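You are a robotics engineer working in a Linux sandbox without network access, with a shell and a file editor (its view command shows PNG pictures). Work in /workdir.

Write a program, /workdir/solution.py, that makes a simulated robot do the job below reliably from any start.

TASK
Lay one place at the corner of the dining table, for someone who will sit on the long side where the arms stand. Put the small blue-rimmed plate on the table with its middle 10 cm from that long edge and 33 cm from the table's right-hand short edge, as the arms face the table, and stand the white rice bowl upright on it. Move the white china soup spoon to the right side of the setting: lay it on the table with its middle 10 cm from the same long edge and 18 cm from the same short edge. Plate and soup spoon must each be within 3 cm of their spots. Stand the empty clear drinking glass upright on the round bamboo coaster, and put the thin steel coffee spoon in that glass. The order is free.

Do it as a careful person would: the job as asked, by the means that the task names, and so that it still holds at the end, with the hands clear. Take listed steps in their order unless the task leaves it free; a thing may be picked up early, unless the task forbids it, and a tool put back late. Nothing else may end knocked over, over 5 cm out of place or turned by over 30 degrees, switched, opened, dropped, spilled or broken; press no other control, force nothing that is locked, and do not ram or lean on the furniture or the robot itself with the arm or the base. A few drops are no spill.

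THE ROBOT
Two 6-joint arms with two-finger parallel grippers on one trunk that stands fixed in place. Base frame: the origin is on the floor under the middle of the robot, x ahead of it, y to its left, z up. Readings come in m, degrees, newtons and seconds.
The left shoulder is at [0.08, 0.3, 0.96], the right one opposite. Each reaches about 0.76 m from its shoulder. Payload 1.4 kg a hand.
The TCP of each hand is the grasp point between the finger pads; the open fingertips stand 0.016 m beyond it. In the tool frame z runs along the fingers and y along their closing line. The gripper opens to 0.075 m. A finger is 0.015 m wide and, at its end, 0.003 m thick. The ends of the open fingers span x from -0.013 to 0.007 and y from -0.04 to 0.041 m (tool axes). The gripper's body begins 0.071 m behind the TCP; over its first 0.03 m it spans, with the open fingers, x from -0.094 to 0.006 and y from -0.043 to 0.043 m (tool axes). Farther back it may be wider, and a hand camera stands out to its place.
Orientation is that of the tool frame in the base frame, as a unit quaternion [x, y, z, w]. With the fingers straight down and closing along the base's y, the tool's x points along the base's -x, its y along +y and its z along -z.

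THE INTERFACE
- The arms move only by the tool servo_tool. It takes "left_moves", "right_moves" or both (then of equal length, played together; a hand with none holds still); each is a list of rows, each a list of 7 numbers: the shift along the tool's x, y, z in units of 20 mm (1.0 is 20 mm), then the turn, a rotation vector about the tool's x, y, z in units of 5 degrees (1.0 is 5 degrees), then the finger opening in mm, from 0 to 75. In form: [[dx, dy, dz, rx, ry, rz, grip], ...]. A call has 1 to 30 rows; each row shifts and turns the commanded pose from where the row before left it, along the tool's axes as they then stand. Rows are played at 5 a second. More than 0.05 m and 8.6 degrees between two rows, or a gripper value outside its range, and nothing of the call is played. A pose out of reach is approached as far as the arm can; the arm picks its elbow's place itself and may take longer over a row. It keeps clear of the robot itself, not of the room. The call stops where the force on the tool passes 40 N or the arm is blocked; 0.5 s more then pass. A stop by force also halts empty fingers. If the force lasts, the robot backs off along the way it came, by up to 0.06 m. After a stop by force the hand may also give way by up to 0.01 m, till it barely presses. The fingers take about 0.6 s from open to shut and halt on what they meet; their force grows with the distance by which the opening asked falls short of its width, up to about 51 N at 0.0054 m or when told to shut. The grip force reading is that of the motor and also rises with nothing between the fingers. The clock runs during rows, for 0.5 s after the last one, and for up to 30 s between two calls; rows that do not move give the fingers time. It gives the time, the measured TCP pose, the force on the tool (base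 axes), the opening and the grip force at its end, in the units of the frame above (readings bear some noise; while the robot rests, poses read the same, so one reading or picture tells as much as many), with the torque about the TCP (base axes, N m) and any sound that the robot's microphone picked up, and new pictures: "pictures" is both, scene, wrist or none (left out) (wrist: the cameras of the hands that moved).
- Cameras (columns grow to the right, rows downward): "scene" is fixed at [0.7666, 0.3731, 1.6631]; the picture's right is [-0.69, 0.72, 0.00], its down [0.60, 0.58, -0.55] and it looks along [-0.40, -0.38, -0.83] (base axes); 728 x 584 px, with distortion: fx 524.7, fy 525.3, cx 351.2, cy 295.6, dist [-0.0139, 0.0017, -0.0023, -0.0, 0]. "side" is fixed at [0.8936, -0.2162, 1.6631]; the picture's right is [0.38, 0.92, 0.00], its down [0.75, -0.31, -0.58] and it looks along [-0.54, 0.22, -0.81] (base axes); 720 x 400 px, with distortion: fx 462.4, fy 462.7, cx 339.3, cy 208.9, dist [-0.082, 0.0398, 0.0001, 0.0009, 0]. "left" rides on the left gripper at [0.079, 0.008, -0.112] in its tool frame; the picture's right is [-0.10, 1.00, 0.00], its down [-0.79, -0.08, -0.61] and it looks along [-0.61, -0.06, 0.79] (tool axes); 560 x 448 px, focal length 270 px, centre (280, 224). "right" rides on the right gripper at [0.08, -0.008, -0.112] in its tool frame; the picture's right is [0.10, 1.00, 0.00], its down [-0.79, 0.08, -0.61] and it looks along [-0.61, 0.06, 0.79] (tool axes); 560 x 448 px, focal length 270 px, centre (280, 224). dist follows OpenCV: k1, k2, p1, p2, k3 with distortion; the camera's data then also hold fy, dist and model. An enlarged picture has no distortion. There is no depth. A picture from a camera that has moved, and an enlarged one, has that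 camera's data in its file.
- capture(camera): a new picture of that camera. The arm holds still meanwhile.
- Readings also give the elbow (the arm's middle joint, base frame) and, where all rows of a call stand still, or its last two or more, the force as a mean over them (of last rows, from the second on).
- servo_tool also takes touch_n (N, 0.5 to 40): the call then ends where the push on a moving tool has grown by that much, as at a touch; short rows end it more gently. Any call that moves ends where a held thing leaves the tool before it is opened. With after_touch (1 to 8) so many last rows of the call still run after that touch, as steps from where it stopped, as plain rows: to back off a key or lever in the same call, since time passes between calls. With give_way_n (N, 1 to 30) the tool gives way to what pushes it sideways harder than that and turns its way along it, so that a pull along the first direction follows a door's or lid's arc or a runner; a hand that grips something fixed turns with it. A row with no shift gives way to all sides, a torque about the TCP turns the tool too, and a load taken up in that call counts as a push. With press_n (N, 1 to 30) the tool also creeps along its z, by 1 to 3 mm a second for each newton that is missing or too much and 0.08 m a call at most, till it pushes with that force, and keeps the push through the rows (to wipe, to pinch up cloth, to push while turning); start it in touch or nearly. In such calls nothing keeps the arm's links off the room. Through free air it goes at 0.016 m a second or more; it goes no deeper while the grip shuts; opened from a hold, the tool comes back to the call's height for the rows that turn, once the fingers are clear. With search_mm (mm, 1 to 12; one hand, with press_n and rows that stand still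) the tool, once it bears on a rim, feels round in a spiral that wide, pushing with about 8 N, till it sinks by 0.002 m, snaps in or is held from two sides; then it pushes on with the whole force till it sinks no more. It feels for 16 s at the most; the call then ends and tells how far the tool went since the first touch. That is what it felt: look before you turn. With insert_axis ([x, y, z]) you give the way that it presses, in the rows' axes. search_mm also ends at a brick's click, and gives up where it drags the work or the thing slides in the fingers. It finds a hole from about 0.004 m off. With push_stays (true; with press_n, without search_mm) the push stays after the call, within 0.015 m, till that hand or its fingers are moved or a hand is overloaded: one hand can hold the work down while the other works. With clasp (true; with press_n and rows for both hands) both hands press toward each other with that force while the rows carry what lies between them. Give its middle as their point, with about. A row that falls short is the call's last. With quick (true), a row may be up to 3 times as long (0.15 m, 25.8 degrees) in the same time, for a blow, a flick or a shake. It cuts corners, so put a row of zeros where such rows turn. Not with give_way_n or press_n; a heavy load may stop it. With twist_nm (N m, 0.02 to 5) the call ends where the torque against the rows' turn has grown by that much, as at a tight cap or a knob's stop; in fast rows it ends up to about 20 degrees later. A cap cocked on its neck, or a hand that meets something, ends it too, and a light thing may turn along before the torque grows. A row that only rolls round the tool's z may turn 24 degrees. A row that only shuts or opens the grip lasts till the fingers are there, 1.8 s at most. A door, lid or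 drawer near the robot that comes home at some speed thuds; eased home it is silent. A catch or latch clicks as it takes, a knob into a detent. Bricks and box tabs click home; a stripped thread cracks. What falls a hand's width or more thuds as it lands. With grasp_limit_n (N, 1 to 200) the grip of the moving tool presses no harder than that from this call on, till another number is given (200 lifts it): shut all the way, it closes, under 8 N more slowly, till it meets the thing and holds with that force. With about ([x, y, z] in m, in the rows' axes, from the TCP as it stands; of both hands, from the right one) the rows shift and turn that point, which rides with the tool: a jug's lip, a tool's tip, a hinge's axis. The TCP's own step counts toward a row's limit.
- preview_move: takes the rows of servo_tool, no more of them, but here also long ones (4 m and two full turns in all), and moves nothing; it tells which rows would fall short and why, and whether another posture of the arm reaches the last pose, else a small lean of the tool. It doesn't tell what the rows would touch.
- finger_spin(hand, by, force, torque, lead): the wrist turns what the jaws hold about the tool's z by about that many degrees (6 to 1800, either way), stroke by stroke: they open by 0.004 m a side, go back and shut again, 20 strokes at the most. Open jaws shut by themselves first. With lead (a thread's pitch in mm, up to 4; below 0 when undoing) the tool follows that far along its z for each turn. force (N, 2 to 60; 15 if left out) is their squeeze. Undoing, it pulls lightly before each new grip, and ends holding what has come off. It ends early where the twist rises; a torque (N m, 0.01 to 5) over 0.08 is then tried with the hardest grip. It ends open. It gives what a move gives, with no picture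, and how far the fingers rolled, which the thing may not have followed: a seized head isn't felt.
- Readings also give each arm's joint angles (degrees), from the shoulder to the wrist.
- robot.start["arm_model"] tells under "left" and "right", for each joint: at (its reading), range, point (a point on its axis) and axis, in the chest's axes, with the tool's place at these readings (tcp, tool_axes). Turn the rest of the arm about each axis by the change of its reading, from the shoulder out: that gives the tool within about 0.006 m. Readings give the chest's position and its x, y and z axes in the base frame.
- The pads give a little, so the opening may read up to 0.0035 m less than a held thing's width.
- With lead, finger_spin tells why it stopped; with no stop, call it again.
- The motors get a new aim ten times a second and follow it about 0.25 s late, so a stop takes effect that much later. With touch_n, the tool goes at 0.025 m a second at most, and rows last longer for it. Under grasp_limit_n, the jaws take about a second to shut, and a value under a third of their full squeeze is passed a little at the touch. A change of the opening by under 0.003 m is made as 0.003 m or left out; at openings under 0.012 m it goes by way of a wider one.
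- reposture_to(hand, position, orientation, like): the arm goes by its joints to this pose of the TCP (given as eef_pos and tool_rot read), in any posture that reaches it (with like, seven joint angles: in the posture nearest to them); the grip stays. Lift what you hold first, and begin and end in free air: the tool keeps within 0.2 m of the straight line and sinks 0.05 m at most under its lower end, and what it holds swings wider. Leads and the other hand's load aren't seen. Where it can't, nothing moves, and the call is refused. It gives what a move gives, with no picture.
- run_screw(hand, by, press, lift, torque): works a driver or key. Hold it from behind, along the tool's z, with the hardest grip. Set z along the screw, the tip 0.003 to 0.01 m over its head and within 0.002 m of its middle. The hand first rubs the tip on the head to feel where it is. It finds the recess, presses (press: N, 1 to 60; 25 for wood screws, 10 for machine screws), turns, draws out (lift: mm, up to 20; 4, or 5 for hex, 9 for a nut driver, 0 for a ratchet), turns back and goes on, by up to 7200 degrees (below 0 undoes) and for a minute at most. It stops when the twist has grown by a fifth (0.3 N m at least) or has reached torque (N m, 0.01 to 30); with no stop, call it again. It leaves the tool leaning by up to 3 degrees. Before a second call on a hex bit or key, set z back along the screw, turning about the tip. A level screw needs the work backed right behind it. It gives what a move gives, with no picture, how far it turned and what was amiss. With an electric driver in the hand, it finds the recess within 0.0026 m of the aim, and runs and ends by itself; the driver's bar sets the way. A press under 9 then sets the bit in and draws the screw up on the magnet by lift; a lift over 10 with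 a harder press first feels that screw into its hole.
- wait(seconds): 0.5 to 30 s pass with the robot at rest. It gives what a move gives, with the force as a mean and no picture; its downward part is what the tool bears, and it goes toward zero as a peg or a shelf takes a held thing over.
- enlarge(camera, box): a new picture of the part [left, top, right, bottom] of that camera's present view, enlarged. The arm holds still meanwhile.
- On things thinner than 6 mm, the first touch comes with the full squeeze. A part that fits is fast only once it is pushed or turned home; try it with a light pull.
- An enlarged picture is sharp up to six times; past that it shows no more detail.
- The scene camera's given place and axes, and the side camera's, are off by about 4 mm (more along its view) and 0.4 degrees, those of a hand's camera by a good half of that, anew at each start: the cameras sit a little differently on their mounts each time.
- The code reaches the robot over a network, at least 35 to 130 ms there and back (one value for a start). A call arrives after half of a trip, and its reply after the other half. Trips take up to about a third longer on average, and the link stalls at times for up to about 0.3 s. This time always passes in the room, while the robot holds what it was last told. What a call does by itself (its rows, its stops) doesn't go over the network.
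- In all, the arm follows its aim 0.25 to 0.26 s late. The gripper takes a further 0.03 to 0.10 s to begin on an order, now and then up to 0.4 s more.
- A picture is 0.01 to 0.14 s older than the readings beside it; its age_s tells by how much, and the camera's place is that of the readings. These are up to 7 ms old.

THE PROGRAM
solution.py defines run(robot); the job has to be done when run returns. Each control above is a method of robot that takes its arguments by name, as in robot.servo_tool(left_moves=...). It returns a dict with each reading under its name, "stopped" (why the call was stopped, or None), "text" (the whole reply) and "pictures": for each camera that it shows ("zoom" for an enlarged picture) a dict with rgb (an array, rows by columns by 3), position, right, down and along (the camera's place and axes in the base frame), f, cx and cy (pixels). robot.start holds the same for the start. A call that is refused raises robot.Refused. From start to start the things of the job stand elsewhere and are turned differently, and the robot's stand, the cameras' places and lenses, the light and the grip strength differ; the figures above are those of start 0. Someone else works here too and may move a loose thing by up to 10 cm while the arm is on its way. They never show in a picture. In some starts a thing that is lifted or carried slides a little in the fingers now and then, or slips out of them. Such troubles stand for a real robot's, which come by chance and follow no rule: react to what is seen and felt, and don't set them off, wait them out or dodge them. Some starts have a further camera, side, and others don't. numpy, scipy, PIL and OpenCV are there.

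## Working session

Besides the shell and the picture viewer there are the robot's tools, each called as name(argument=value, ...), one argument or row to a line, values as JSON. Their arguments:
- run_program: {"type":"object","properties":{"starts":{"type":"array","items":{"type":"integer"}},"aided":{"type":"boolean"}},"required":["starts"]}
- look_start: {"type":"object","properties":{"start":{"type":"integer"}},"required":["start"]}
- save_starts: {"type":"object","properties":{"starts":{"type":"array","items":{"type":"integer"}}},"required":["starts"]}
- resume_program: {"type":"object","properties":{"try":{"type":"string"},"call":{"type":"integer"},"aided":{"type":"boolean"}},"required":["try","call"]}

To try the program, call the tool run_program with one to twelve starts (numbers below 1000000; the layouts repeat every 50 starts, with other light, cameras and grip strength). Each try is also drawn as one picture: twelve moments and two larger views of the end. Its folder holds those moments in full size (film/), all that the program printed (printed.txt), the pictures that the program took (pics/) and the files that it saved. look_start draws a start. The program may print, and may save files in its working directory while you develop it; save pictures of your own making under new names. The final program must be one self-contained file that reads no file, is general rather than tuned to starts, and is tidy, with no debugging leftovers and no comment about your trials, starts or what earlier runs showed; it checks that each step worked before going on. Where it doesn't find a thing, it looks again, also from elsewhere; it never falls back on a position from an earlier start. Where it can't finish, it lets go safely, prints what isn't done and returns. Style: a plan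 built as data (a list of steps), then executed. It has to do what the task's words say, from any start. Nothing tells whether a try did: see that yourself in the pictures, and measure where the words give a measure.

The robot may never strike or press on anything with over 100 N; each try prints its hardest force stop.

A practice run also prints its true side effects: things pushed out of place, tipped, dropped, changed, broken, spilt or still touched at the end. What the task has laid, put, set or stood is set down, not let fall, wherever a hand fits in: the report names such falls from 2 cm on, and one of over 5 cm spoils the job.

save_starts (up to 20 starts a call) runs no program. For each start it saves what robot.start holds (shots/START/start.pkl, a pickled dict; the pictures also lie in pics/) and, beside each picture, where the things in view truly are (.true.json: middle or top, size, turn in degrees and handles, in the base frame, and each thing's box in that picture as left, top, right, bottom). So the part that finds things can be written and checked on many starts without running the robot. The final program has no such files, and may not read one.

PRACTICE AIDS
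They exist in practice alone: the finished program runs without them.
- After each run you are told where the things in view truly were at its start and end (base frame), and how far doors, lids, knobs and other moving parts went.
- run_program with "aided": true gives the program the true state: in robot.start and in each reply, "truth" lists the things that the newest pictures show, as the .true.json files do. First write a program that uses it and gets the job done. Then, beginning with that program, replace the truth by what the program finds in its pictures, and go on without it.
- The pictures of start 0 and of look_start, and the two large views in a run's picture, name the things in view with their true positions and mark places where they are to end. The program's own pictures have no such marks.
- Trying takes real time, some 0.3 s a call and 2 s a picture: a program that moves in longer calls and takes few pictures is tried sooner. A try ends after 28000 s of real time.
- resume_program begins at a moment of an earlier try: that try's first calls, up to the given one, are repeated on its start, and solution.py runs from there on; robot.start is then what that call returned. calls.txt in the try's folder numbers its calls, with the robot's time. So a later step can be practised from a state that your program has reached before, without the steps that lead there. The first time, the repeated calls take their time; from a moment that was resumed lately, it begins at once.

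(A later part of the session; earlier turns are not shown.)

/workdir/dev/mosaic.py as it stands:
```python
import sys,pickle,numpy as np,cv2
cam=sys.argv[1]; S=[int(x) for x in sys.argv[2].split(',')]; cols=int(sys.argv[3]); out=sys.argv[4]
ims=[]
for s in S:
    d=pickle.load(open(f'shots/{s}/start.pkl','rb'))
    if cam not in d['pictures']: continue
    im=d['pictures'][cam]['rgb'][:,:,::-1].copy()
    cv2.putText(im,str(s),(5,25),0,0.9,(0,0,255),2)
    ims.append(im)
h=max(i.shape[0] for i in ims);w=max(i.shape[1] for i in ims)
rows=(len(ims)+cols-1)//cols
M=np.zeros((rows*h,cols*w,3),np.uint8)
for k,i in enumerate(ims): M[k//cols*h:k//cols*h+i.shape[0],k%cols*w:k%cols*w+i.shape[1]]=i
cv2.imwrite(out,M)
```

View /workdir/view/m1.png

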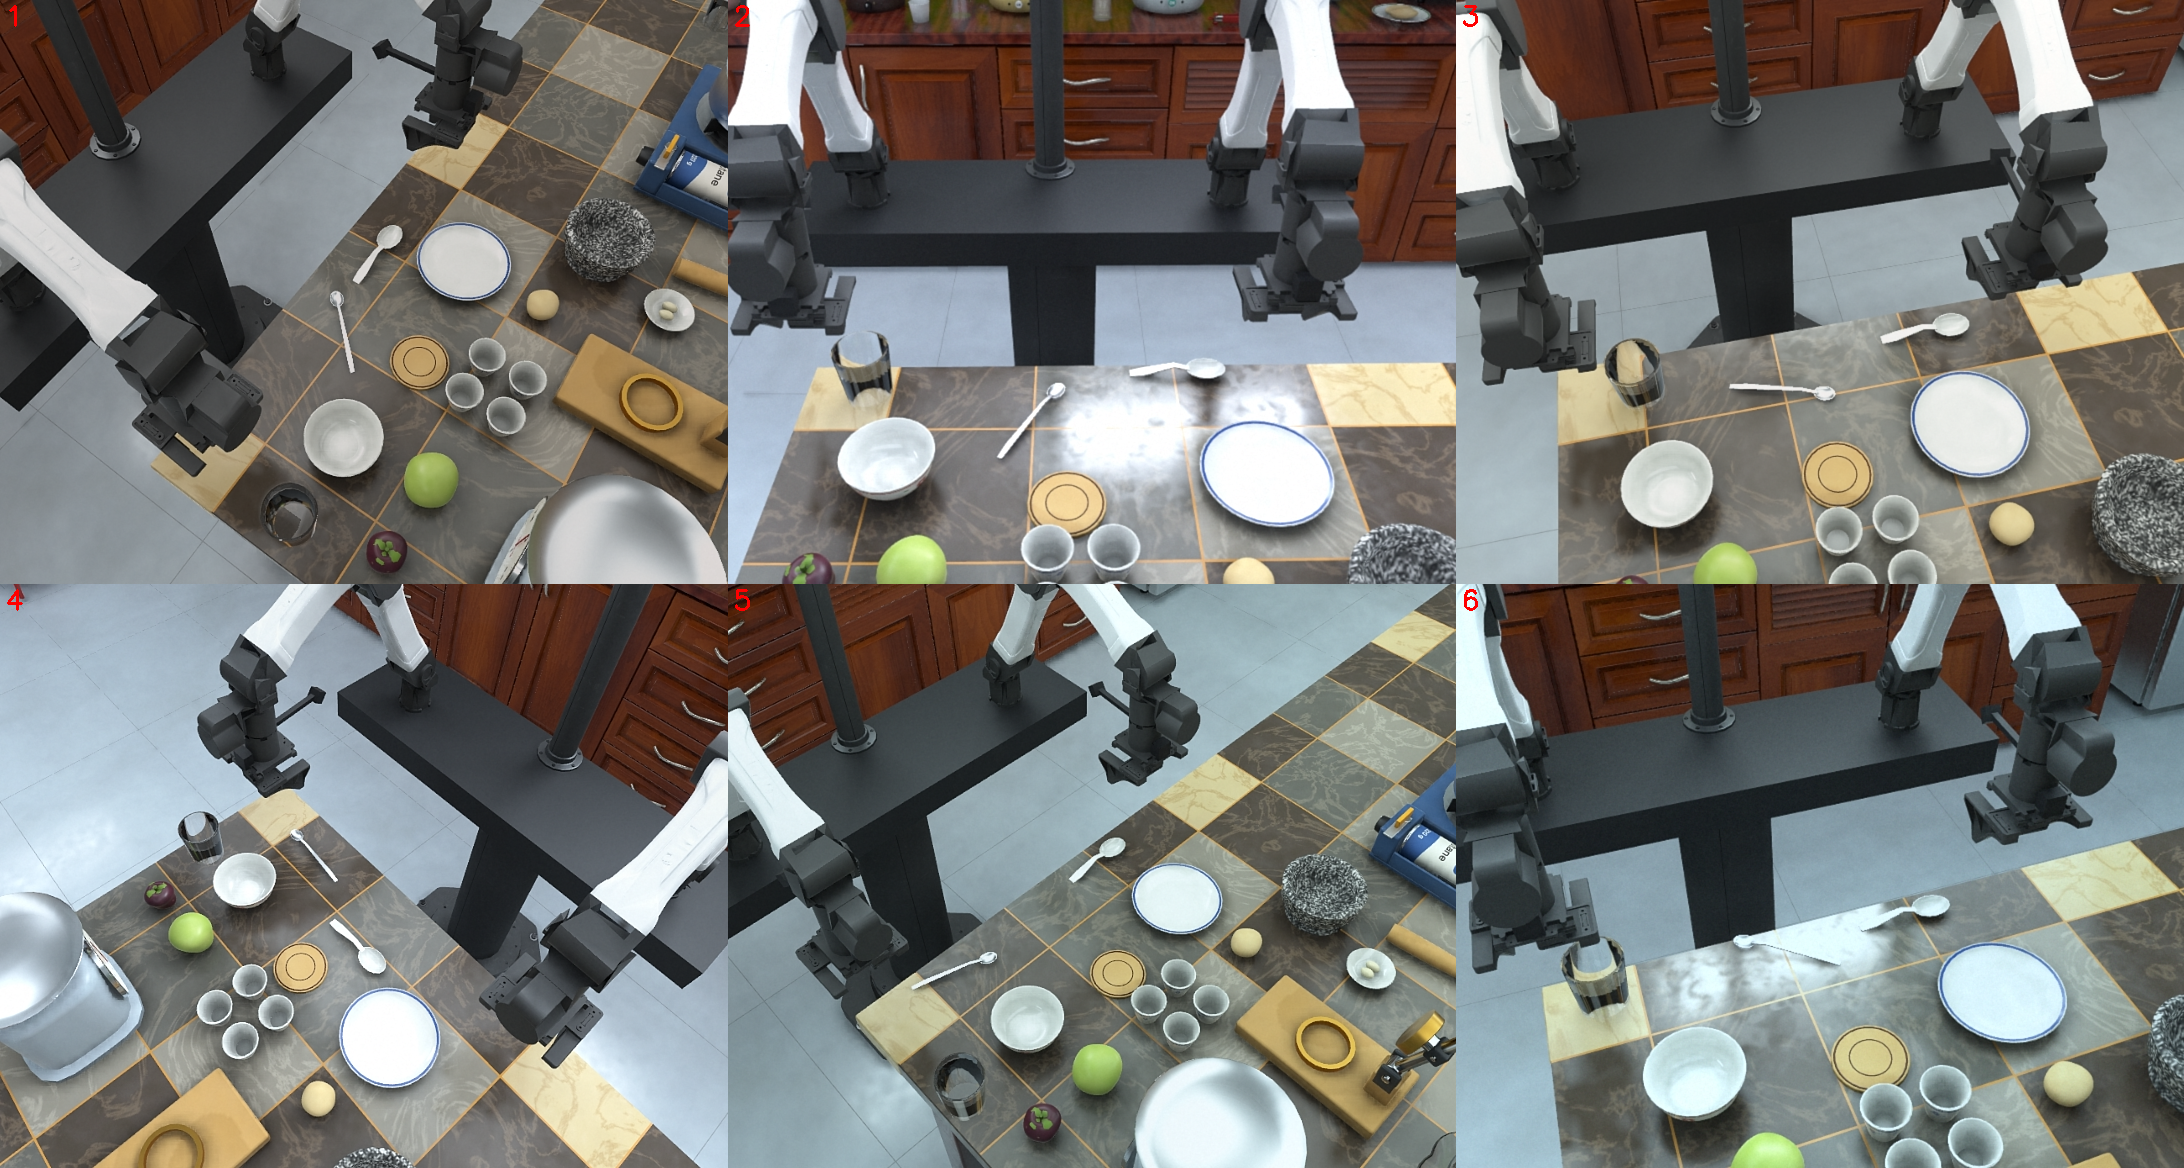

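View /workdir/view/m2.png

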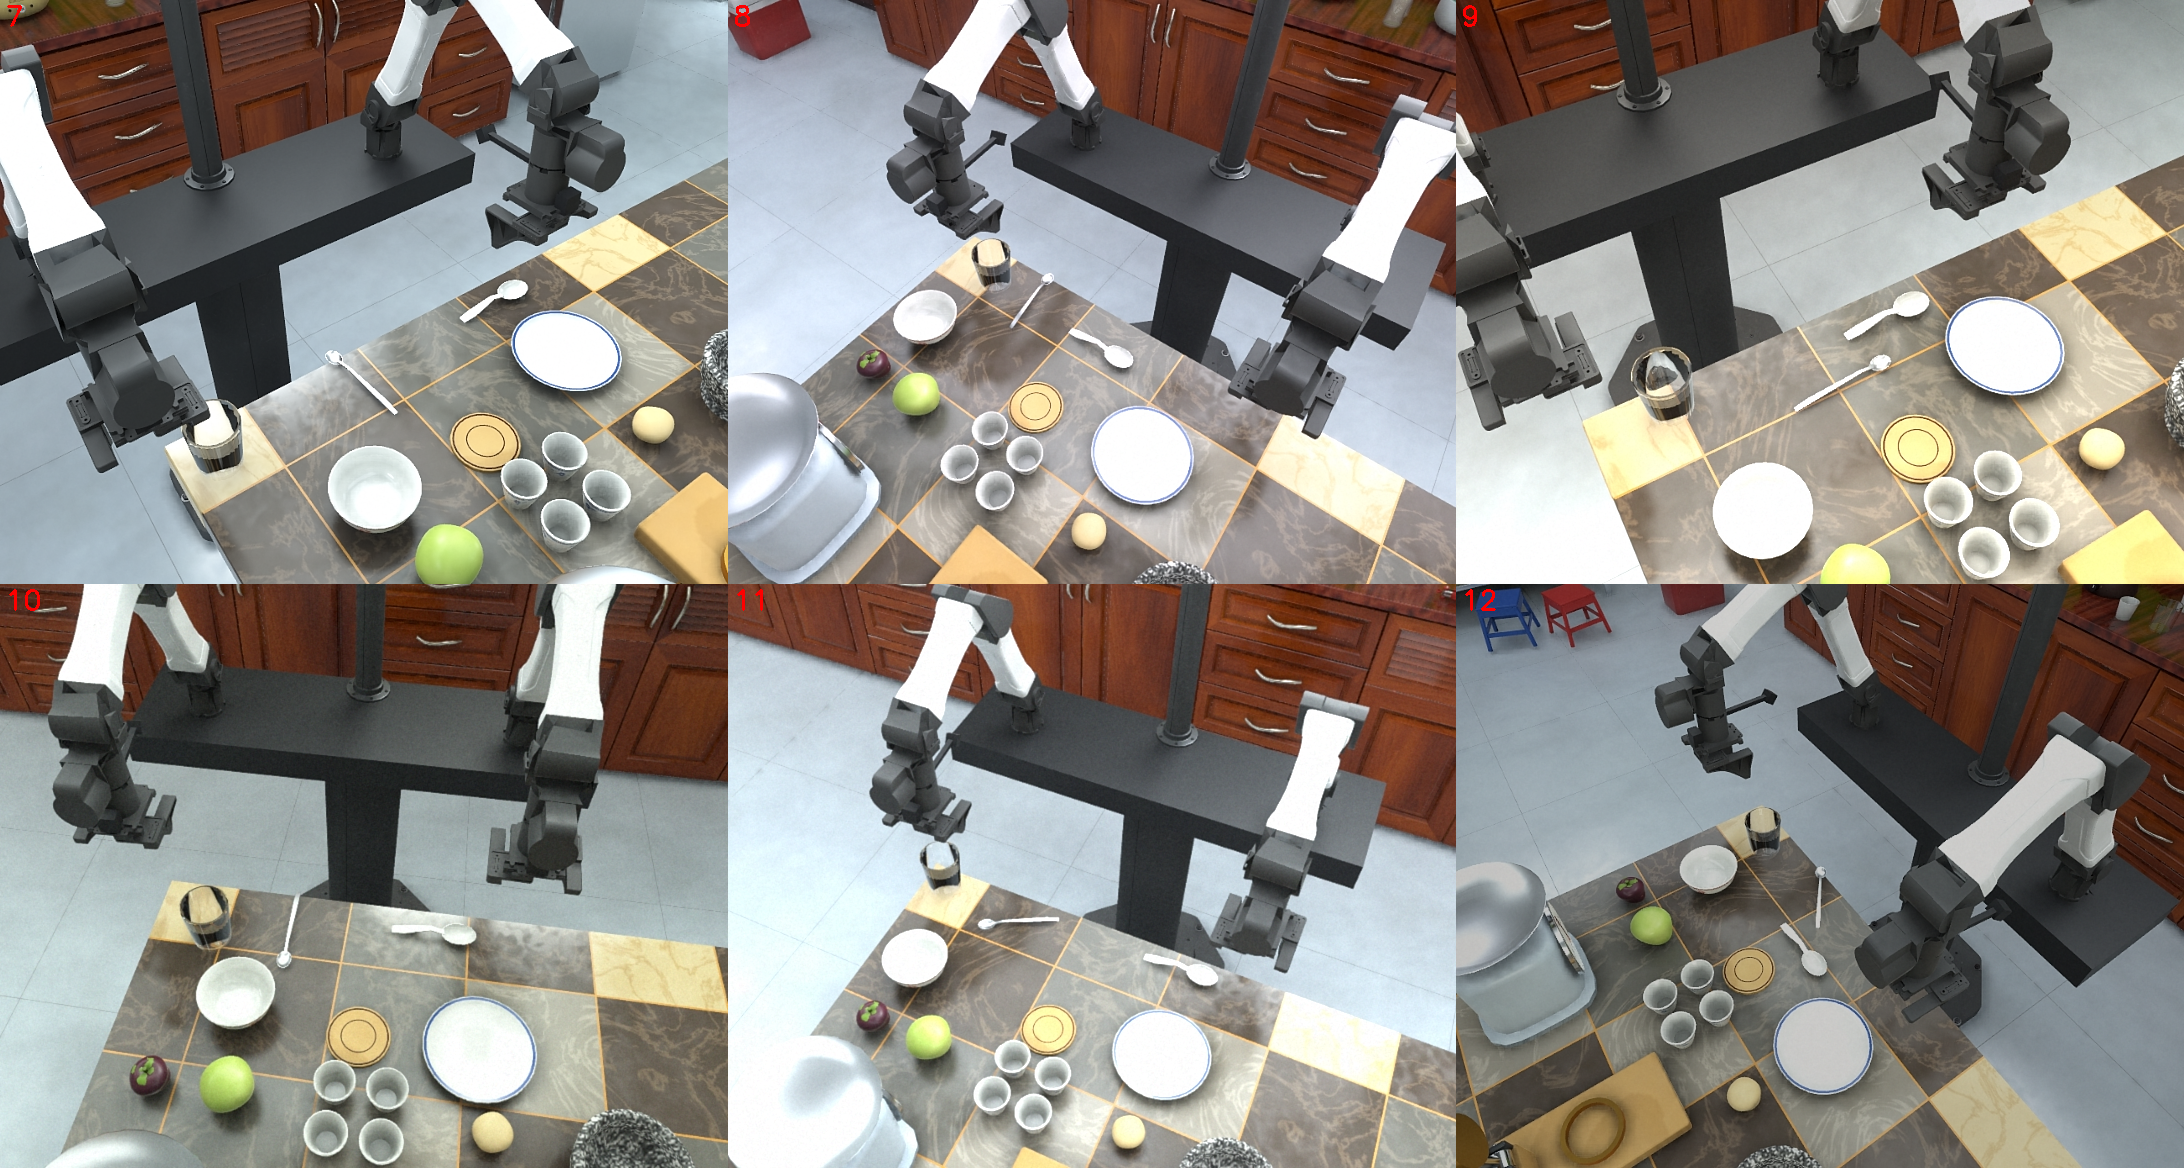

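```bash
cd /workdir; python3 dev/mosaic.py right 1,2,3,4,5,6,7,8 4 view/m3.png
```

```text
(no output)
```

View /workdir/view/m3.png

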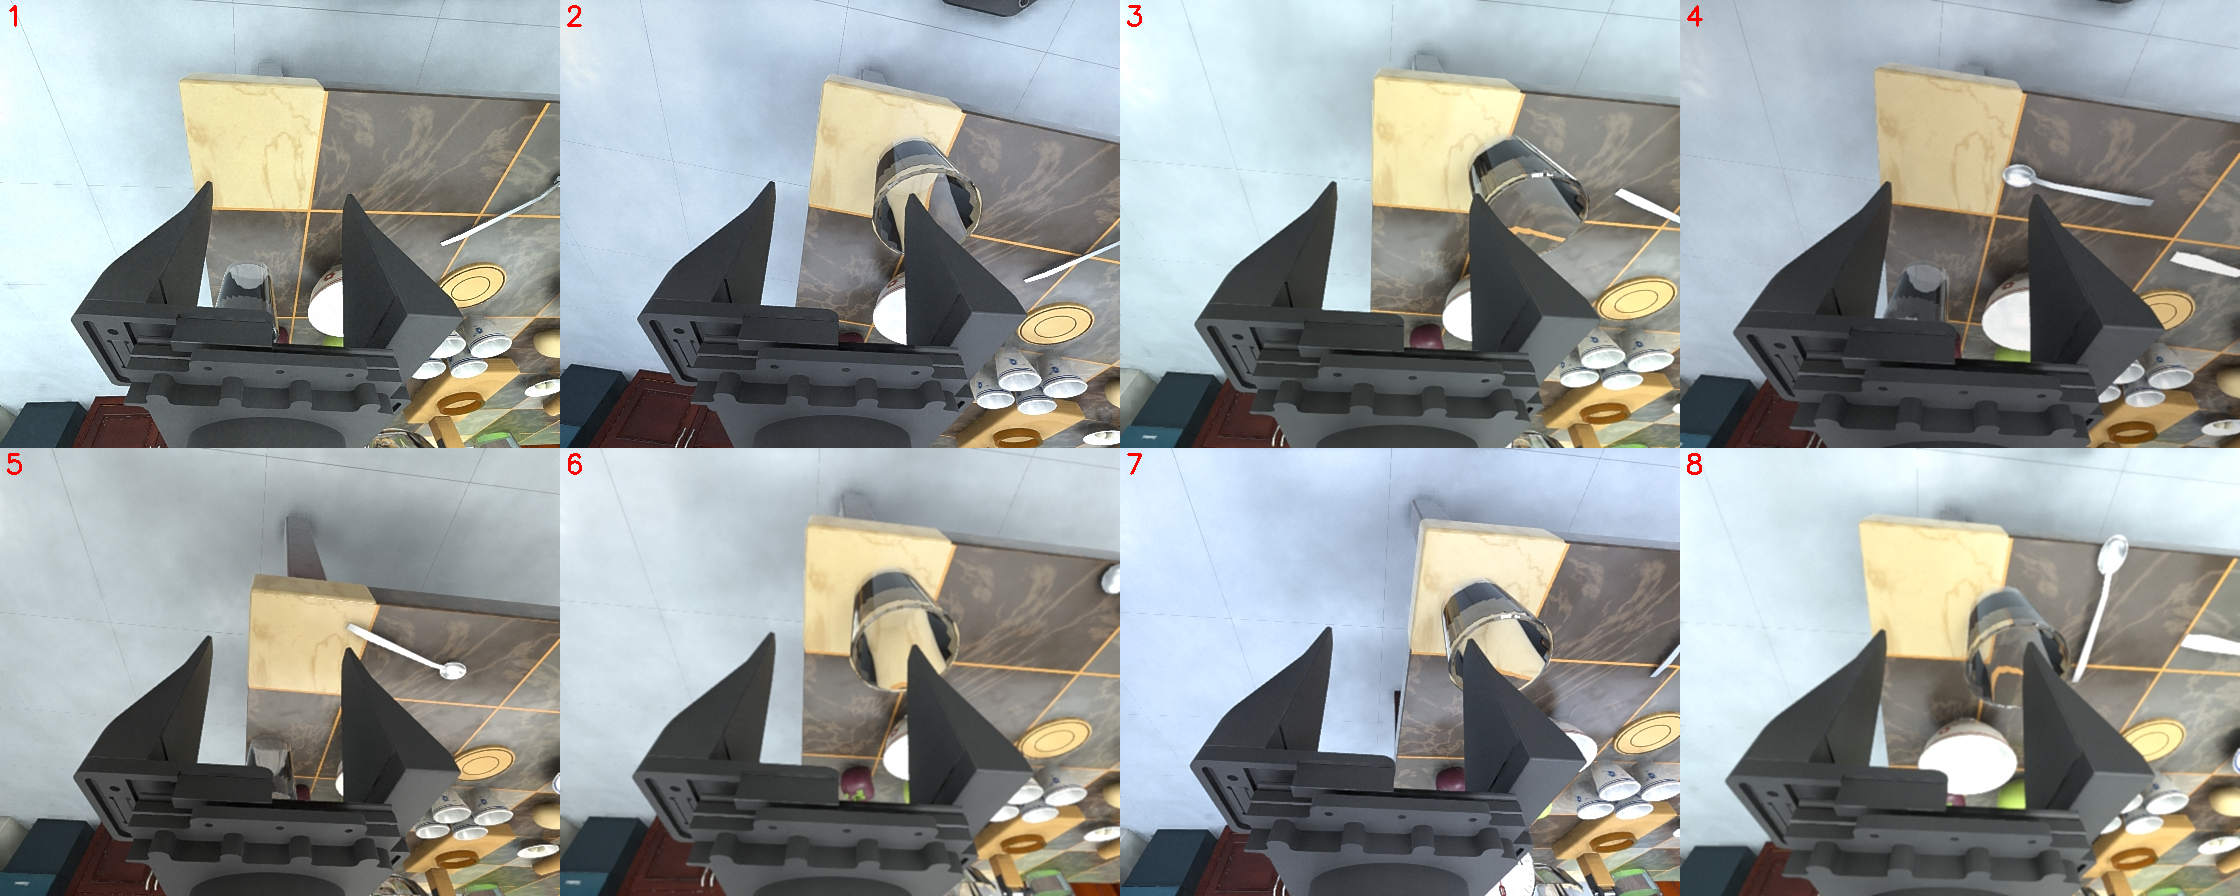

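```bash
cd /workdir; cat > dev/lib.py <<'E'
import json,glob,os,pickle,numpy as np,cv2
from scipy.spatial.transform import Rotation as Rot
def truth(s):
    T={}
    for f in sorted(glob.glob(f'/workdir/shots/{s}/pics/*.true.json')):
        for t in json.load(open(f))['things']:
            T.setdefault(t['name'],t)
    return T
def start(s): return pickle.load(open(f'/workdir/shots/{s}/start.pkl','rb'))
def corner(s):
    c=truth(s)['bamboo coaster']['centre']; return np.array([c[0]-0.24,c[1]-0.36])
def project(p,X):
    R=np.array([p['right'],p['down'],p['along']],float); u,_,v=np.linalg.svd(R); R=u@v
    c=(np.asarray(X)-np.array(p['position']))@R.T
    z=np.maximum(c[...,2],1e-3); x=c[...,0]/z; y=c[...,1]/z
    if 'dist' in p:
        k1,k2,p1,p2,k3=p['dist']; r2=x*x+y*y; g=1+k1*r2+k2*r2**2+k3*r2**3
        x,y=x*g+2*p1*x*y+p2*(r2+2*x*x),y*g+p1*(r2+2*y*y)+2*p2*x*y
    return np.stack([x*p['f']+p['cx']-.5,y*p.get('fy',p['f'])+p['cy']-.5],-1)
def ortho(p,x0,x1,y0,y1,res,z=0.76):
    xs=np.arange(x0,x1,res); ys=np.arange(y0,y1,res)
    X=np.stack(np.broadcast_arrays(xs[:,None],ys[None,:],z),-1)
    uv=project(p,X).astype(np.float32)
    return cv2.remap(p['rgb'],uv[...,0],uv[...,1],cv2.INTER_LINEAR)
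def grid(ims,cols):
    h=max(i.shape[0] for i in ims);w=max(i.shape[1] for i in ims)
    rows=(len(ims)+cols-1)//cols
    M=np.zeros((rows*h,cols*w,3),np.uint8)
    for k,i in enumerate(ims): M[k//cols*h:k//cols*h+i.shape[0],k%cols*w:k%cols*w+i.shape[1]]=i if i.ndim==3 else i[...,None]
    return M
def save(name,rgb): cv2.imwrite('/workdir/view/'+name,np.ascontiguousarray(rgb[...,::-1]) if rgb.ndim==3 else rgb)
def loadpic(path):
    p=json.load(open(path[:-4]+'.json')); p['rgb']=cv2.imread(path)[...,::-1].copy(); return p
E
python3 - <<'E'
import sys; sys.path.insert(0,'dev')
from lib import *
O=[]
for s in range(40):
    d=start(s); c=corner(s)
    for cam in('scene','side'):
        O.append(ortho(d['pictures'][cam],c[0]-0.08,c[0]+0.62,c[1]-0.08,c[1]+1.12,0.001))
O=np.array(O)
M=np.zeros(O.shape[1:],np.uint8)
for r in range(0,O.shape[1],50):
    a=O[:,r:r+50].astype(np.float32); a[a.sum(-1)==0]=np.nan
    M[r:r+50]=np.nan_to_num(np.nanmedian(a,0))
save('median.png',M)
E
```

```text
(no output)
```

View /workdir/view/median.png

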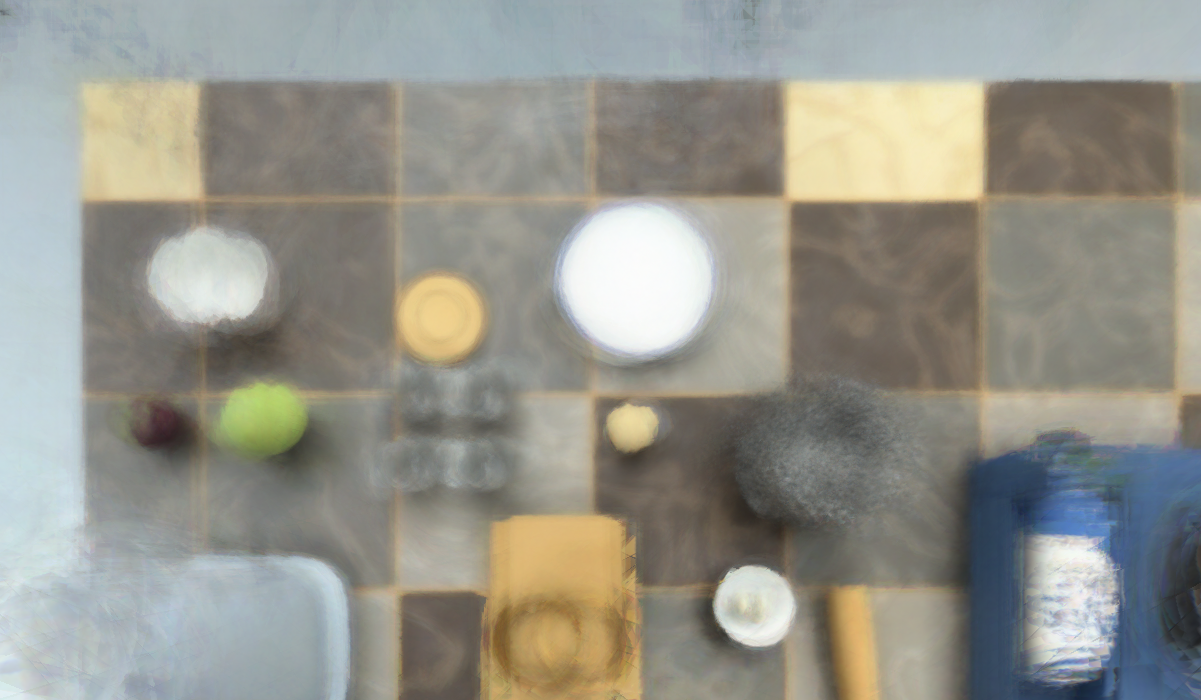

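```bash
cd /workdir; cat > dev/kin.py <<'E'
import numpy as np, pickle
from scipy.spatial.transform import Rotation as Rot
def frame(p,R):
    T=np.eye(4); T[:3,:3]=R; T[:3,3]=p; return T
def tool(azim,tilt,roll=0):
    """fingers lean by tilt from straight down toward azim; then roll about the fingers"""
    down=np.diag([-1.,1,-1])
    return Rot.from_euler('ZY',[azim,-tilt],degrees=True).as_matrix()@down@Rot.from_euler('z',roll,degrees=True).as_matrix()
def read(r,h): return frame(r[h+'_eef_pos'],Rot.from_quat(r[h+'_tool_rot']).as_matrix())
def rows(A,B,grip,step=0.03,turn=7):
    rv=Rot.from_matrix(A[:3,:3].T@B[:3,:3]).as_rotvec()
    n=int(max(1,np.ceil(np.linalg.norm(B[:3,3]-A[:3,3])/step),np.ceil(np.degrees(np.linalg.norm(rv))/turn)))
    out=[];R=A[:3,:3]
    for i in range(n):
        out.append([*(R.T@(B[:3,3]-A[:3,3])/n/0.02),*(np.degrees(rv)/n/5),grip]); R=R@Rot.from_rotvec(rv/n).as_matrix()
    return [[float(v) for v in r] for r in out]
E
cat dev/kin.py > solution.py; cat >> solution.py <<'E'
def run(robot):
    log=[('start',None,robot.start)]
    cmd={h:read(robot.start,h) for h in('left','right')}
    def go(h,p,R,grip=75,pic=True,**k):
        B=frame(p,R); rs=rows(cmd[h],B,grip)+[[0]*6+[grip]]
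        while rs:
            r=robot.servo_tool(**{h+'_moves':rs[:30]},**({'pictures':'wrist'} if pic and len(rs)<=30 else {}),**k); rs=rs[30:]
        cmd[h]=B; M=read(r,h)
        print(h,'cmd',np.round(p,3),'err',np.round((M[:3,3]-B[:3,3])*1e3,1),np.round(Rot.from_matrix(M[:3,:3]@B[:3,:3].T).as_rotvec(degrees=True),1),r['stopped'],r[h+'_joint angles'],r[h+'_ft_force'],r['t'])
        log.append((h,B,r)); return r
    T={t['name']:t for t in robot.start['truth']}
    print(robot.start['truth'])
    for h in('left','right'):
        for i in range(3): r=go(h,cmd[h][:3,3],cmd[h][:3,:3],pic=False)
    print(r['text'])
    for h,s in(('right',-1),('left',1)):
        go(h,[0.40,s*0.3,0.98],tool(0,0))
        for p,az,ti,ro in [([0.42,0.2,0.98],-15,0,0),([0.42,0.1,0.98],-30,0,0),([0.42,0.1,0.90],-30,0,0),([0.42,0.1,0.90],-30,0,45),([0.42,0.1,0.90],-30,0,90),([0.42,0.1,0.90],-30,0,0),([0.42,0.1,0.90],-30,0,-90),([0.42,0.1,0.90],-30,0,0),
            ([0.46,0.1,0.92],-28,25,0),([0.5,0.05,0.92],-30,45,0),([0.56,0.0,0.92],-30,50,0),([0.5,0.15,0.92],-20,45,0),([0.5,0.15,0.92],-20,45,90),([0.5,0.15,0.92],-20,45,0),([0.5,0.15,0.92],-20,45,-90),([0.5,0.15,0.92],-20,45,0),([0.42,0.2,0.98],-15,-15,0),([0.42,0.2,0.98],-15,0,0)]:
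            go(h,[p[0],s*p[1],p[2]],tool(s*az,ti,ro))
        go(h,[0.25,s*0.5,1.0],tool(s*45,0),pic=False)
    for cam in('scene','side'):
        r=robot.capture(camera=cam); log.append((cam,None,r))
        P=r['pictures'][cam]
        for n in('small plate','child rice bowl','china spoon','juice glass','coffee spoon'):
            c=np.array([P['right'],P['down'],P['along']])@(np.array(T[n]['centre'])-P['position'])
            u,v=c[:2]/c[2]*P['f']+[P['cx'],P['cy']]; w=0.1/c[2]*P['f']
            try:
                r=robot.enlarge(camera=cam,box=[int(u-w),int(v-w*.8),int(u+w),int(v+w*.8)]); log.append(('zoom',n,r))
            except robot.Refused as e: print('refused',e)
    print(r['text'],{k:v for k,v in r['pictures']['zoom'].items() if k!='rgb'},r['pictures']['zoom']['rgb'].shape)
    pickle.dump(log,open('log.pkl','wb'))
E
```

```text
(no output)
```

run_program(
  starts=[0],
  aided=true,
)

```text
start 0: the program ran to its end; ended at 100 s after 58 calls; force stops 0; side effects: none; picture: runs/003_start0/film.png
truly, at the start (base frame, m): small plate middle [0.565, 0.199, 0.771], turned 179.0 degrees; dining table top [0.495, 0.62, 0.76], turned 0.0 degrees; child rice bowl middle [0.582, -0.2, 0.788], turned 0.0 degrees; china spoon middle [0.38, 0.159, 0.769], turned 90.0 degrees; juice glass middle [0.454, -0.283, 0.803], turned -63.0 degrees; bamboo coaster middle [0.6, -0.02, 0.763], turned 0.0 degrees; coffee spoon middle [0.461, -0.122, 0.765], turned 103.0 degrees; mangosteen middle [0.71, -0.29, 0.782], turned 0.0 degrees; guava middle [0.71, -0.18, 0.793], turned 0.0 degrees; filled dough ball middle [0.715, 0.17, 0.78], turned 0.0 degrees; stone mortar middle [0.75, 0.33, 0.796], turned 0.0 degrees; tea cup middle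 [0.685, -0.04, 0.783], turned 80.0 degrees; tea cup middle [0.685, 0.03, 0.783], turned 0.0 degrees; table gas stove knob middle [0.735, 0.548, 0.808], turned to 0.0 degrees (shut 0.0, open 150.0); gas lock lever middle [0.766, 0.534, 0.853], turned to 90.0 degrees (shut 0.0, open 90.0)
truly, at the end (base frame, m): small plate middle [0.565, 0.199, 0.771], turned 179.0 degrees; dining table top [0.495, 0.62, 0.76], turned 0.0 degrees; child rice bowl middle [0.582, -0.2, 0.788], turned 0.0 degrees; china spoon middle [0.38, 0.159, 0.769], turned 90.0 degrees; juice glass middle [0.454, -0.283, 0.803], turned -63.0 degrees; bamboo coaster middle [0.6, -0.02, 0.763], turned 0.0 degrees; coffee spoon middle [0.461, -0.122, 0.765], turned 103.0 degrees
truly, parts that move: table gas stove knob turns from 0 (shut) to 150 (open) degrees: 0 at the start, 0 to 0 on the way, 0 at the end; gas lock lever turns from 0 (shut) to 90 (open) degrees: 90 at the start, 90 to 90 on the way, 90 at the end; scale needle turns from 0 (shut) to 360 (open) degrees: 0.2 at the start, 0.2 to 0.2 on the way, 0.2 at the end
.5] None [22.5, 37.0, 0.0, 73.2, 69.1, 89.9, 0.1] [0.9, -0.1, 1.3] 58.1
left cmd [0.42 0.1  0.9 ] err [-1.3 52.2 -5.3] [0.3 0.5 8. ] None [26.6, 35.6, 0.0, 77.3, 67.7, 89.9, -40.4] [3.4, -0.9, 0.3] 60.3
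left cmd [0.42 0.1  0.9 ] err [-1.3 52.1 -5.2] [0.2 0.4 8.1] None [28.8, 28.7, 0.0, 88.1, 63.7, 90.0, -83.0] [2.6, -2.0, -1.9] 62.4
left cmd [0.42 0.1  0.9 ] err [-2.7 49.6  0.4] [-0.4 -0.5  6.8] None [22.8, 37.0, 0.0, 73.5, 68.9, 89.9, -0.4] [0.0, -0.2, 0.3] 65.8
left cmd [0.42 0.1  0.9 ] err [-1.7 49.8 -4.6] [0.1 0.6 6.7] None [16.3, 29.0, 0.0, 87.4, 64.2, 89.9, 83.0] [4.4, -1.2, 0.7] 69.2
left cmd [0.42 0.1  0.9 ] err [-2.3 51.6  0.5] [-0.2 -0.4  7.9] None [22.5, 37.0, 0.0, 73.5, 69.0, 90.1, 0.4] [-4.9, 2.5, -1.1] 72.5
left cmd [0.46 0.1  0.92] err [-1.9 54.4 -4.9] [0.3 0.3 7.3] None [20.1, 21.6, 0.0, 94.4, 39.3, 89.8, -0.6] [4.1, -2.4, 0.8] 74.1
left cmd [0.5  0.05 0.92] err [ 5.1 62.1 -2.8] [0.1 0.3 7.4] None [22.9, 19.8, 0.0, 104.7, 10.7, 90.2, 0.2] [3.3, -0.8, 0.4] 75.5
left cmd [0.56 0.   0.92] err [ 8.7 73.5  0.9] [-0.1 -0.2  7.3] None [24.3, 32.0, 0.0, 89.2, 8.7, 91.3, 1.0] [-2.1, 1.9, 0.5] 76.8
left cmd [0.5  0.15 0.92] err [-5.  59.  -1.3] [-0.1 -0.4  7.4] None [11.6, 11.4, 0.0, 115.8, 7.3, 89.3, -0.7] [4.0, -1.2, 0.8] 78.8
left cmd [0.5  0.15 0.92] err [-8.9 61.4 -4.8] [-0.3  0.5  7.7] None [18.9, 8.8, 0.0, 127.1, -0.3, 94.3, -84.9] [1.2, 0.6, -1.1] 82.2
left cmd [0.5  0.15 0.92] err [-9.5 60.  -0.2] [ 0.1 -0.8  7.1] None [11.7, 10.3, 0.0, 117.0, 7.0, 89.4, -1.1] [-3.8, -0.3, -0.8] 85.5
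left cmd [0.5  0.15 0.92] err [-7.9 60.  -4.3] [0.2 0.2 7.1] None [3.7, 9.3, 0.0, 126.4, -0.1, 83.7, 83.4] [3.7, -0.6, -0.8] 88.9
left cmd [0.5  0.15 0.92] err [-10.1  61.9  -1.6] [-0.4 -0.3  7.6] None [11.3, 10.5, 0.0, 116.8, 7.4, 88.9, -0.7] [-2.5, 1.0, 0.3] 92.3
left cmd [0.42 0.2  0.98] err [ -2.8  42.1 -10.7] [ -2.9 -10.3   6.3] None [8.8, 35.5, 0.0, 61.2, 87.6, 89.3, 0.0] [-3.6, 0.3, -0.5] 94.5
left cmd [0.42 0.2  0.98] err [ -0.4  42.8 -13.4] [-2.6 -9.5  6.5] None [8.7, 20.9, 0.0, 81.9, 67.4, 89.3, 0.2] [8.0, -1.7, 2.5] 95.8
left cmd [0.25 0.5  1.  ] err [-36.1  20.2 -58.4] [ -2.6 -10.    6.7] None [-59.8, 6.0, 0.0, 106.8, 63.7, 80.3, -7.8] [-1.5, -2.1, -0.7] 99.0
5.26 times; it has an f, cx and cy of its own {'position': array([ 0.8936, -0.2162,  1.6631]), 'right': array([0.3822, 0.9241, 0.    ]), 'down': array([ 0.7526, -0.3113, -0.5802]), 'along': array([-0.5361,  0.2218, -0.8145]), 'f': 2430.4, 'cx': 557.8, 'cy': -210.8, 'age_s': 0.049} (399, 720, 3)
```

```bash
cd /workdir; ls runs/003_start0 runs/003_start0/*/ | head -120 | tr '\n' ' '; tail -n +2 runs/003_start0/printed.txt | cut -c1-200 | head -62; head -20 runs/003_start0/calls.txt | cut -c1-200
```

```text
runs/003_start0: calls.txt film film.png log.pkl pics printed.txt solution.py  runs/003_start0/film/: 00_0s.png 01_11s.png 02_19s.png 03_32s.png 04_39s.png 05_52s.png 06_58s.png 07_73s.png 08_79s.png 09_92s.png 10_99s.png 11_100s.png  runs/003_start0/pics/: 000_left.json 000_left.png 000_right.json 000_right.png 000_scene.json 000_scene.png 000_side.json 000_side.png 008_right.json 008_right.png 009_right.json 009_right.png 010_right.json 010_right.png 011_right.json 011_right.png 013_right.json 013_right.png 014_right.json 014_right.png 015_right.json 015_right.png 017_right.json 017_right.png 018_right.json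 018_right.png 020_right.json 020_right.png 021_right.json 021_right.png 022_right.json 022_right.png 023_right.json 023_right.png 025_right.json 025_right.png 026_right.json 026_right.png 028_right.json 028_right.png 029_right.json 029_right.png 031_right.json 031_right.png 032_right.json 032_right.png 035_left.json 035_left.png 036_left.json 036_left.png 037_left.json 037_left.png 038_left.json 038_left.png 040_left.json 040_left.png 041_left.json 041_left.png 042_left.json 042_left.png 044_left.json 044_left.png 045_left.json 045_left.png 047_left.json 047_left.png 048_left.json 048_left.png 049_left.json 049_left.png 050_left.json 050_left.png 052_left.json 052_left.png 053_left.json 053_left.png 055_left.json 055_left.png 056_left.json 056_left.png 058_left.json 058_left.png 059_left.json 059_left.png 062_scene.json 062_scene.png 063_zoom.json 063_zoom.png 064_zoom.json 064_zoom.png 065_zoom.json 065_zoom.png 066_zoom.json 066_zoom.png 067_zoom.json 067_zoom.png left cmd [0.397 0.299 0.885] err [ 0.  -0.2  0. ] [ 0.   0.  -0.1] None [0.3, 26.7, 0.0, 93.2, 60.1, 90.2, -0.3] [0.1, 0.6, 0.6] 1.0
left cmd [0.397 0.299 0.885] err [ 0.  -0.2  0. ] [ 0.   0.  -0.1] None [0.3, 26.7, 0.0, 93.2, 60.1, 90.2, -0.3] [0.7, -0.4, 0.4] 1.9
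left cmd [0.397 0.299 0.885] err [ 0.  -0.2  0. ] [ 0.   0.  -0.1] None [0.3, 26.7, 0.0, 93.2, 60.1, 90.2, -0.3] [0.0, 0.4, 0.5] 2.9
right cmd [ 0.397 -0.303  0.885] err [ 0.  -0.3  0. ] [ 0.  -0.  -0.1] None [-0.3, 26.7, 0.0, 93.4, 59.8, 90.3, -0.3] [0.5, -0.3, -0.3] 3.9
right cmd [ 0.397 -0.303  0.885] err [ 0.  -0.3  0. ] [ 0.  -0.  -0.1] None [-0.3, 26.7, 0.0, 93.4, 59.8, 90.3, -0.3] [-0.8, -0.4, -1.3] 4.8
right cmd [ 0.397 -0.303  0.885] err [ 0.  -0.3  0. ] [ 0.  -0.  -0.1] None [-0.3, 26.7, 0.0, 93.4, 59.8, 90.3, -0.3] [-0.1, 0.6, -0.5] 5.8
t: 5.8
left_eef_pos: [0.3969, 0.2988, 0.8852]
left_tool_rot: [0.005, 1.0, 0.002, 0.0]
left_ft_force: [0.3, -0.1, -0.2]
left_mean force: [-0.19, -0.16, 0.09]
left_ft_torque: [-0.04, 0.0, 0.01]
left_gripper_width: 0.075
left_gripper_force: 0.1
left_joint angles: [0.3, 26.7, 0.0, 93.2, 60.1, 90.2, -0.3]
left_elbow: [0.1989, 0.299, 1.196]
right_eef_pos: [0.3973, -0.3032, 0.8847]
right_tool_rot: [0.001, 1.0, -0.002, 0.001]
right_ft_force: [-0.1, 0.6, -0.5]
right_mean force: [-0.06, -0.09, 0.16]
right_ft_torque: [-0.02, 0.0, 0.03]
right_gripper_width: 0.075
right_gripper_force: 0.0
right_joint angles: [-0.3, 26.7, 0.0, 93.4, 59.8, 90.3, -0.3]
right_elbow: [0.199, -0.3007, 1.1961]
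right joints allow a turn about the tool's z of: [120.0, -120.0]
chest position: [-0.0001, 0.0001, 0.96]
chest axes: [[1.0, 0.0, 0.0], [0.0, 1.0, 0.0], [0.0, 0.0, 1.0]]
right cmd [ 0.4  -0.3   0.98] err [-0.3 -1.3 -2.8] [-0.2  0.6  0. ] None [-0.1, 25.8, 0.0, 73.6, 81.3, 90.2, -0.1] [-2.7, -0.9, -2.4] 7.4
right cmd [ 0.42 -0.2   0.98] err [ 0.1 -0.7  2.3] [ 0.1 -0.7 -0.1] None [15.4, 33.5, 0.0, 60.4, 85.3, 90.1, 0.5] [-3.3, -0.7, -0.9] 8.9
right cmd [ 0.42 -0.1   0.98] err [ -2.  -51.9   0.9] [ 0.3 -0.7 -7.7] None [22.5, 37.7, 0.0, 53.9, 87.6, 90.0, 0.3] [-5.7, -2.2, -2.6] 10.1
right cmd [ 0.42 -0.1   0.9 ] err [  1.7 -50.    0.7] [ 0.3 -0.6 -7.9] None [22.5, 37.8, 0.0, 72.0, 69.5, 90.0, 0.3] [-0.2, -0.6, 1.4] 11.5
right cmd [ 0.42 -0.1   0.9 ] err [ -0.9 -49.1  -5.1] [-0.2  0.4 -7. ] None [18.6, 35.8, 0.0, 76.9, 67.7, 90.1, 40.6] [4.1, 0.4, -0.1] 13.6
right cmd [ 0.42 -0.1   0.9 ] err [ -0.8 -49.9  -5.5] [-0.1  0.3 -6.9] None [16.2, 28.9, 0.0, 87.7, 63.7, 89.9, 83.1] [4.1, 1.0, 1.0] 15.8
right cmd [ 0.42 -0.1   0.9 ] err [ -1.5 -52.2   0.3] [ 0.2 -0.3 -8.1] None [22.4, 37.2, 0.0, 73.3, 69.1, 90.0, 0.4] [-4.2, -2.1, -0.5] 19.2
right cmd [ 0.42 -0.1   0.9 ] err [ -0.1 -52.1  -4.6] [-0.2  0.3 -8.2] None [28.8, 28.8, 0.0, 87.8, 63.7, 90.1, -82.9] [-1.3, -0.3, -0.9] 22.5
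right cmd [ 0.42 -0.1   0.9 ] err [ -2.5 -50.1   0.5] [ 0.2 -0.7 -6.9] None [22.8, 36.8, 0.0, 73.7, 68.7, 90.0, -0.3] [-3.3, -1.9, -1.1] 25.9
right cmd [ 0.46 -0.1   0.92] err [ -1.  -54.5  -5. ] [-0.4  0.4 -7.5] None [20.1, 21.9, 0.0, 94.0, 39.6, 90.0, -0.4] [2.9, 1.6, 0.4] 27.5
right cmd [ 0.5  -0.05  0.92] err [  6.5 -62.8  -3.9] [-0.2 -0.  -7.6] None [22.9, 20.0, 0.0, 104.9, 10.2, 90.4, 0.2] [4.3, 0.5, 0.3] 28.9
right cmd [ 0.56 -0.    0.92] err [  9.6 -71.7   3.6] [ 0.2 -0.7 -7.4] None [24.5, 31.9, 0.0, 88.9, 8.5, 91.6, 1.2] [-4.2, -2.9, 0.6] 30.2
right cmd [ 0.5  -0.15  0.92] err [ -6.2 -59.8  -4.6] [-0.2 -0.2 -7.8] None [11.7, 11.6, 0.0, 116.2, 7.0, 89.8, -0.5] [0.6, 0.0, -1.5] 32.2
right cmd [ 0.5  -0.15  0.92] err [ -7.7 -60.2  -4.5] [-0.4  0.3 -7.3] None [3.9, 9.4, 0.0, 126.3, 0.1, 84.1, 83.5] [3.4, 1.0, -0.1] 35.6
right cmd [ 0.5  -0.15  0.92] err [ -9.3 -61.6  -1.2] [ 0.7 -0.3 -7.9] None [11.3, 10.5, 0.0, 116.9, 7.1, 89.1, -0.2] [-3.6, -2.1, 0.0] 38.9
right cmd [ 0.5  -0.15  0.92] err [ -7.1 -61.5  -3.8] [ 0.3  0.2 -7.9] None [19.0, 8.9, 0.0, 127.0, -0.6, 94.7, -84.8] [3.5, 1.7, 0.2] 42.3
right cmd [ 0.5  -0.15  0.92] err [ -9.8 -60.5  -1. ] [-0.5 -0.5 -7.3] None [11.8, 10.5, 0.0, 116.8, 7.3, 89.7, -1.1] [0.0, 0.1, 0.4] 45.7
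right cmd [ 0.42 -0.2   0.98] err [ -1.7 -41.8 -10.5] [  2.7 -10.6  -6.3] None [9.0, 35.7, 0.0, 60.8, 87.6, 89.5, 0.3] [-4.4, -0.4, -0.6] 47.8
right cmd [ 0.42 -0.2   0.98] err [ -0.4 -42.  -15. ] [ 2.4 -9.7 -6.7] None [8.9, 20.8, 0.0, 82.5, 66.8, 89.6, 0.7] [7.5, 1.1, 2.3] 49.2
right cmd [ 0.25 -0.5   1.  ] err [-35.6 -20.3 -56.3] [  2.1 -10.3  -7. ] None [-59.8, 5.6, 0.0, 106.8, 63.7, 80.3, -7.4] [-0.1, 1.2, 0.2] 52.4
left cmd [0.4  0.3  0.98] err [-1.4  0.2 -4.7] [ 0.   0.7 -0.3] None [0.0, 25.6, 0.0, 74.3, 80.8, 90.0, -0.3] [-0.2, 0.0, -2.5] 53.9
left cmd [0.42 0.2  0.98] err [-0.8  1.5  0.7] [-0.3 -0.5 -0.1] None [15.3, 33.3, 0.0, 61.0, 85.0, 89.9, 0.2] [-4.8, 1.5, -0.9] 55.5
left cmd [0.42 0.1  0.98] err [-2.6 51.7 -0.4] [-0.4 -0.6  7.5] None [22.5, 37.6, 0.0, 54.5, 87.3, 89.9, 0.0] [-5.1, 3.3, -1.6] 56.7
left cmd [0.42 0.1  0.9 ] err [-1.3 50.9  2.1] [-0.4 -0.6  7.5] None [22.5, 37.0, 0.0, 73.2, 69.1, 89.9, 0.1] [0.9, -0.1, 1.3] 58.1
left cmd [0.42 0.1  0.9 ] err [-1.3 52.2 -5.3] [0.3 0.5 8. ] None [26.6, 35.6, 0.0, 77.3, 67.7, 89.9, -40.4] [3.4, -0.9, 0.3] 60.3
left cmd [0.42 0.1  0.9 ] err [-1.3 52.1 -5.2] [0.2 0.4 8.1] None [28.8, 28.7, 0.0, 88.1, 63.7, 90.0, -83.0] [2.6, -2.0, -1.9] 62.4
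left cmd [0.42 0.1  0.9 ] err [-2.7 49.6  0.4] [-0.4 -0.5  6.8] None [22.8, 37.0, 0.0, 73.5, 68.9, 89.9, -0.4] [0.0, -0.2, 0.3] 65.8
left cmd [0.42 0.1  0.9 ] err [-1.7 49.8 -4.6] [0.1 0.6 6.7] None [16.3, 29.0, 0.0, 87.4, 64.2, 89.9, 83.0] [4.4, -1.2, 0.7] 69.2
left cmd [0.42 0.1  0.9 ] err [-2.3 51.6  0.5] [-0.2 -0.4  7.9] None [22.5, 37.0, 0.0, 73.5, 69.0, 90.1, 0.4] [-4.9, 2.5, -1.1] 72.5
left cmd [0.46 0.1  0.92] err [-1.9 54.4 -4.9] [0.3 0.3 7.3] None [20.1, 21.6, 0.0, 94.4, 39.3, 89.8, -0.6] [4.1, -2.4, 0.8] 74.1
left cmd [0.5  0.05 0.92] err [ 5.1 62.1 -2.8] [0.1 0.3 7.4] None [22.9, 19.8, 0.0, 104.7, 10.7, 90.2, 0.2] [3.3, -0.8, 0.4] 75.5
left cmd [0.56 0.   0.92] err [ 8.7 73.5  0.9] [-0.1 -0.2  7.3] None [24.3, 32.0, 0.0, 89.2, 8.7, 91.3, 1.0] [-2.1, 1.9, 0.5] 76.8
left cmd [0.5  0.15 0.92] err [-5.  59.  -1.3] [-0.1 -0.4  7.4] None [11.6, 11.4, 0.0, 115.8, 7.3, 89.3, -0.7] [4.0, -1.2, 0.8] 78.8
left cmd [0.5  0.15 0.92] err [-8.9 61.4 -4.8] [-0.3  0.5  7.7] None [18.9, 8.8, 0.0, 127.1, -0.3, 94.3, -84.9] [1.2, 0.6, -1.1] 82.2
1 1.0 s servo_tool
2 1.9 s servo_tool
3 2.9 s servo_tool
4 3.9 s servo_tool
5 4.8 s servo_tool
6 5.8 s servo_tool
7 7.4 s servo_tool
8 8.9 s servo_tool
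9 10.1 s servo_tool
10 11.5 s servo_tool
11 13.6 s servo_tool
12 15.8 s servo_tool
13 19.2 s servo_tool
14 22.5 s servo_tool
15 25.9 s servo_tool
16 27.5 s servo_tool
17 28.9 s servo_tool
18 30.2 s servo_tool
19 32.2 s servo_tool
20 35.6 s servo_tool
```

```bash
cd /workdir; python3 - <<'E'
import sys; sys.path.insert(0,'dev')
from lib import *
L=pickle.load(open('runs/003_start0/log.pkl','rb'))
print(L[9][2]['text'][:900]); print(list(L[9][2].keys()))
Z=[r['pictures']['zoom']['rgb'] for k,n,r in L if k=='zoom']
print([z.shape for z in Z])
save('z.png',grid(Z[:5]+Z[7:8],3))
W=[r['pictures']['right']['rgb'] for k,n,r in L if k=='right' and r['pictures']]
save('w.png',grid([W[i] for i in (0,2,3,5,7,9,10,11,12,13,15,17)],4))
E
```

```text
t: 10.1
left_eef_pos: [0.3969, 0.2989, 0.8851]
left_tool_rot: [0.005, 1.0, 0.002, -0.001]
left_ft_force: [-0.9, -0.1, 0.6]
left_ft_torque: [0.01, 0.0, 0.01]
left_gripper_width: 0.075
left_gripper_force: 0.0
left_joint angles: [0.3, 26.7, 0.0, 93.2, 60.1, 90.2, -0.3]
left_elbow: [0.1989, 0.299, 1.196]
right_eef_pos: [0.418, -0.1519, 0.9809]
right_tool_rot: [-0.193, 0.981, 0.001, 0.007]
right_ft_force: [-5.7, -2.2, -2.6]
right_ft_torque: [0.03, -0.06, 0.03]
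right_gripper_width: 0.075
right_gripper_force: 0.0
right_joint angles: [22.5, 37.7, 0.0, 53.9, 87.6, 90.0, 0.3]
right_elbow: [0.228, -0.231, 1.1689]
right hand out of reach, approached as far as the arm can: row 3 (row 3: joint 4 at its end (1 is at the shoulder); short by 0.026 m and 4.0 degrees)
right joints allow a turn about the tool's z of: [120.0, -120.0]
chest position: [-0.0001, 0.0001, 0.96]
chest axes: [[1.0, 0.0, 0.0], [0.0,
['stopped', 'text', 't', 'left_eef_pos', 'left_tool_rot', 'left_ft_force', 'left_ft_torque', 'left_gripper_width', 'left_gripper_force', 'left_joint angles', 'left_elbow', 'right_eef_pos', 'right_tool_rot', 'right_ft_force', 'right_ft_torque', 'right_gripper_width', 'right_gripper_force', 'right_joint angles', 'right_elbow', 'right hand out of reach, approached as far as the arm can', "right joints allow a turn about the tool's z of", 'chest position', 'chest axes', 'truth', 'pictures']
[(581, 728, 3), (581, 728, 3), (581, 728, 3), (581, 728, 3), (581, 728, 3), (399, 720, 3), (399, 720, 3), (399, 720, 3), (399, 720, 3), (399, 720, 3)]
```

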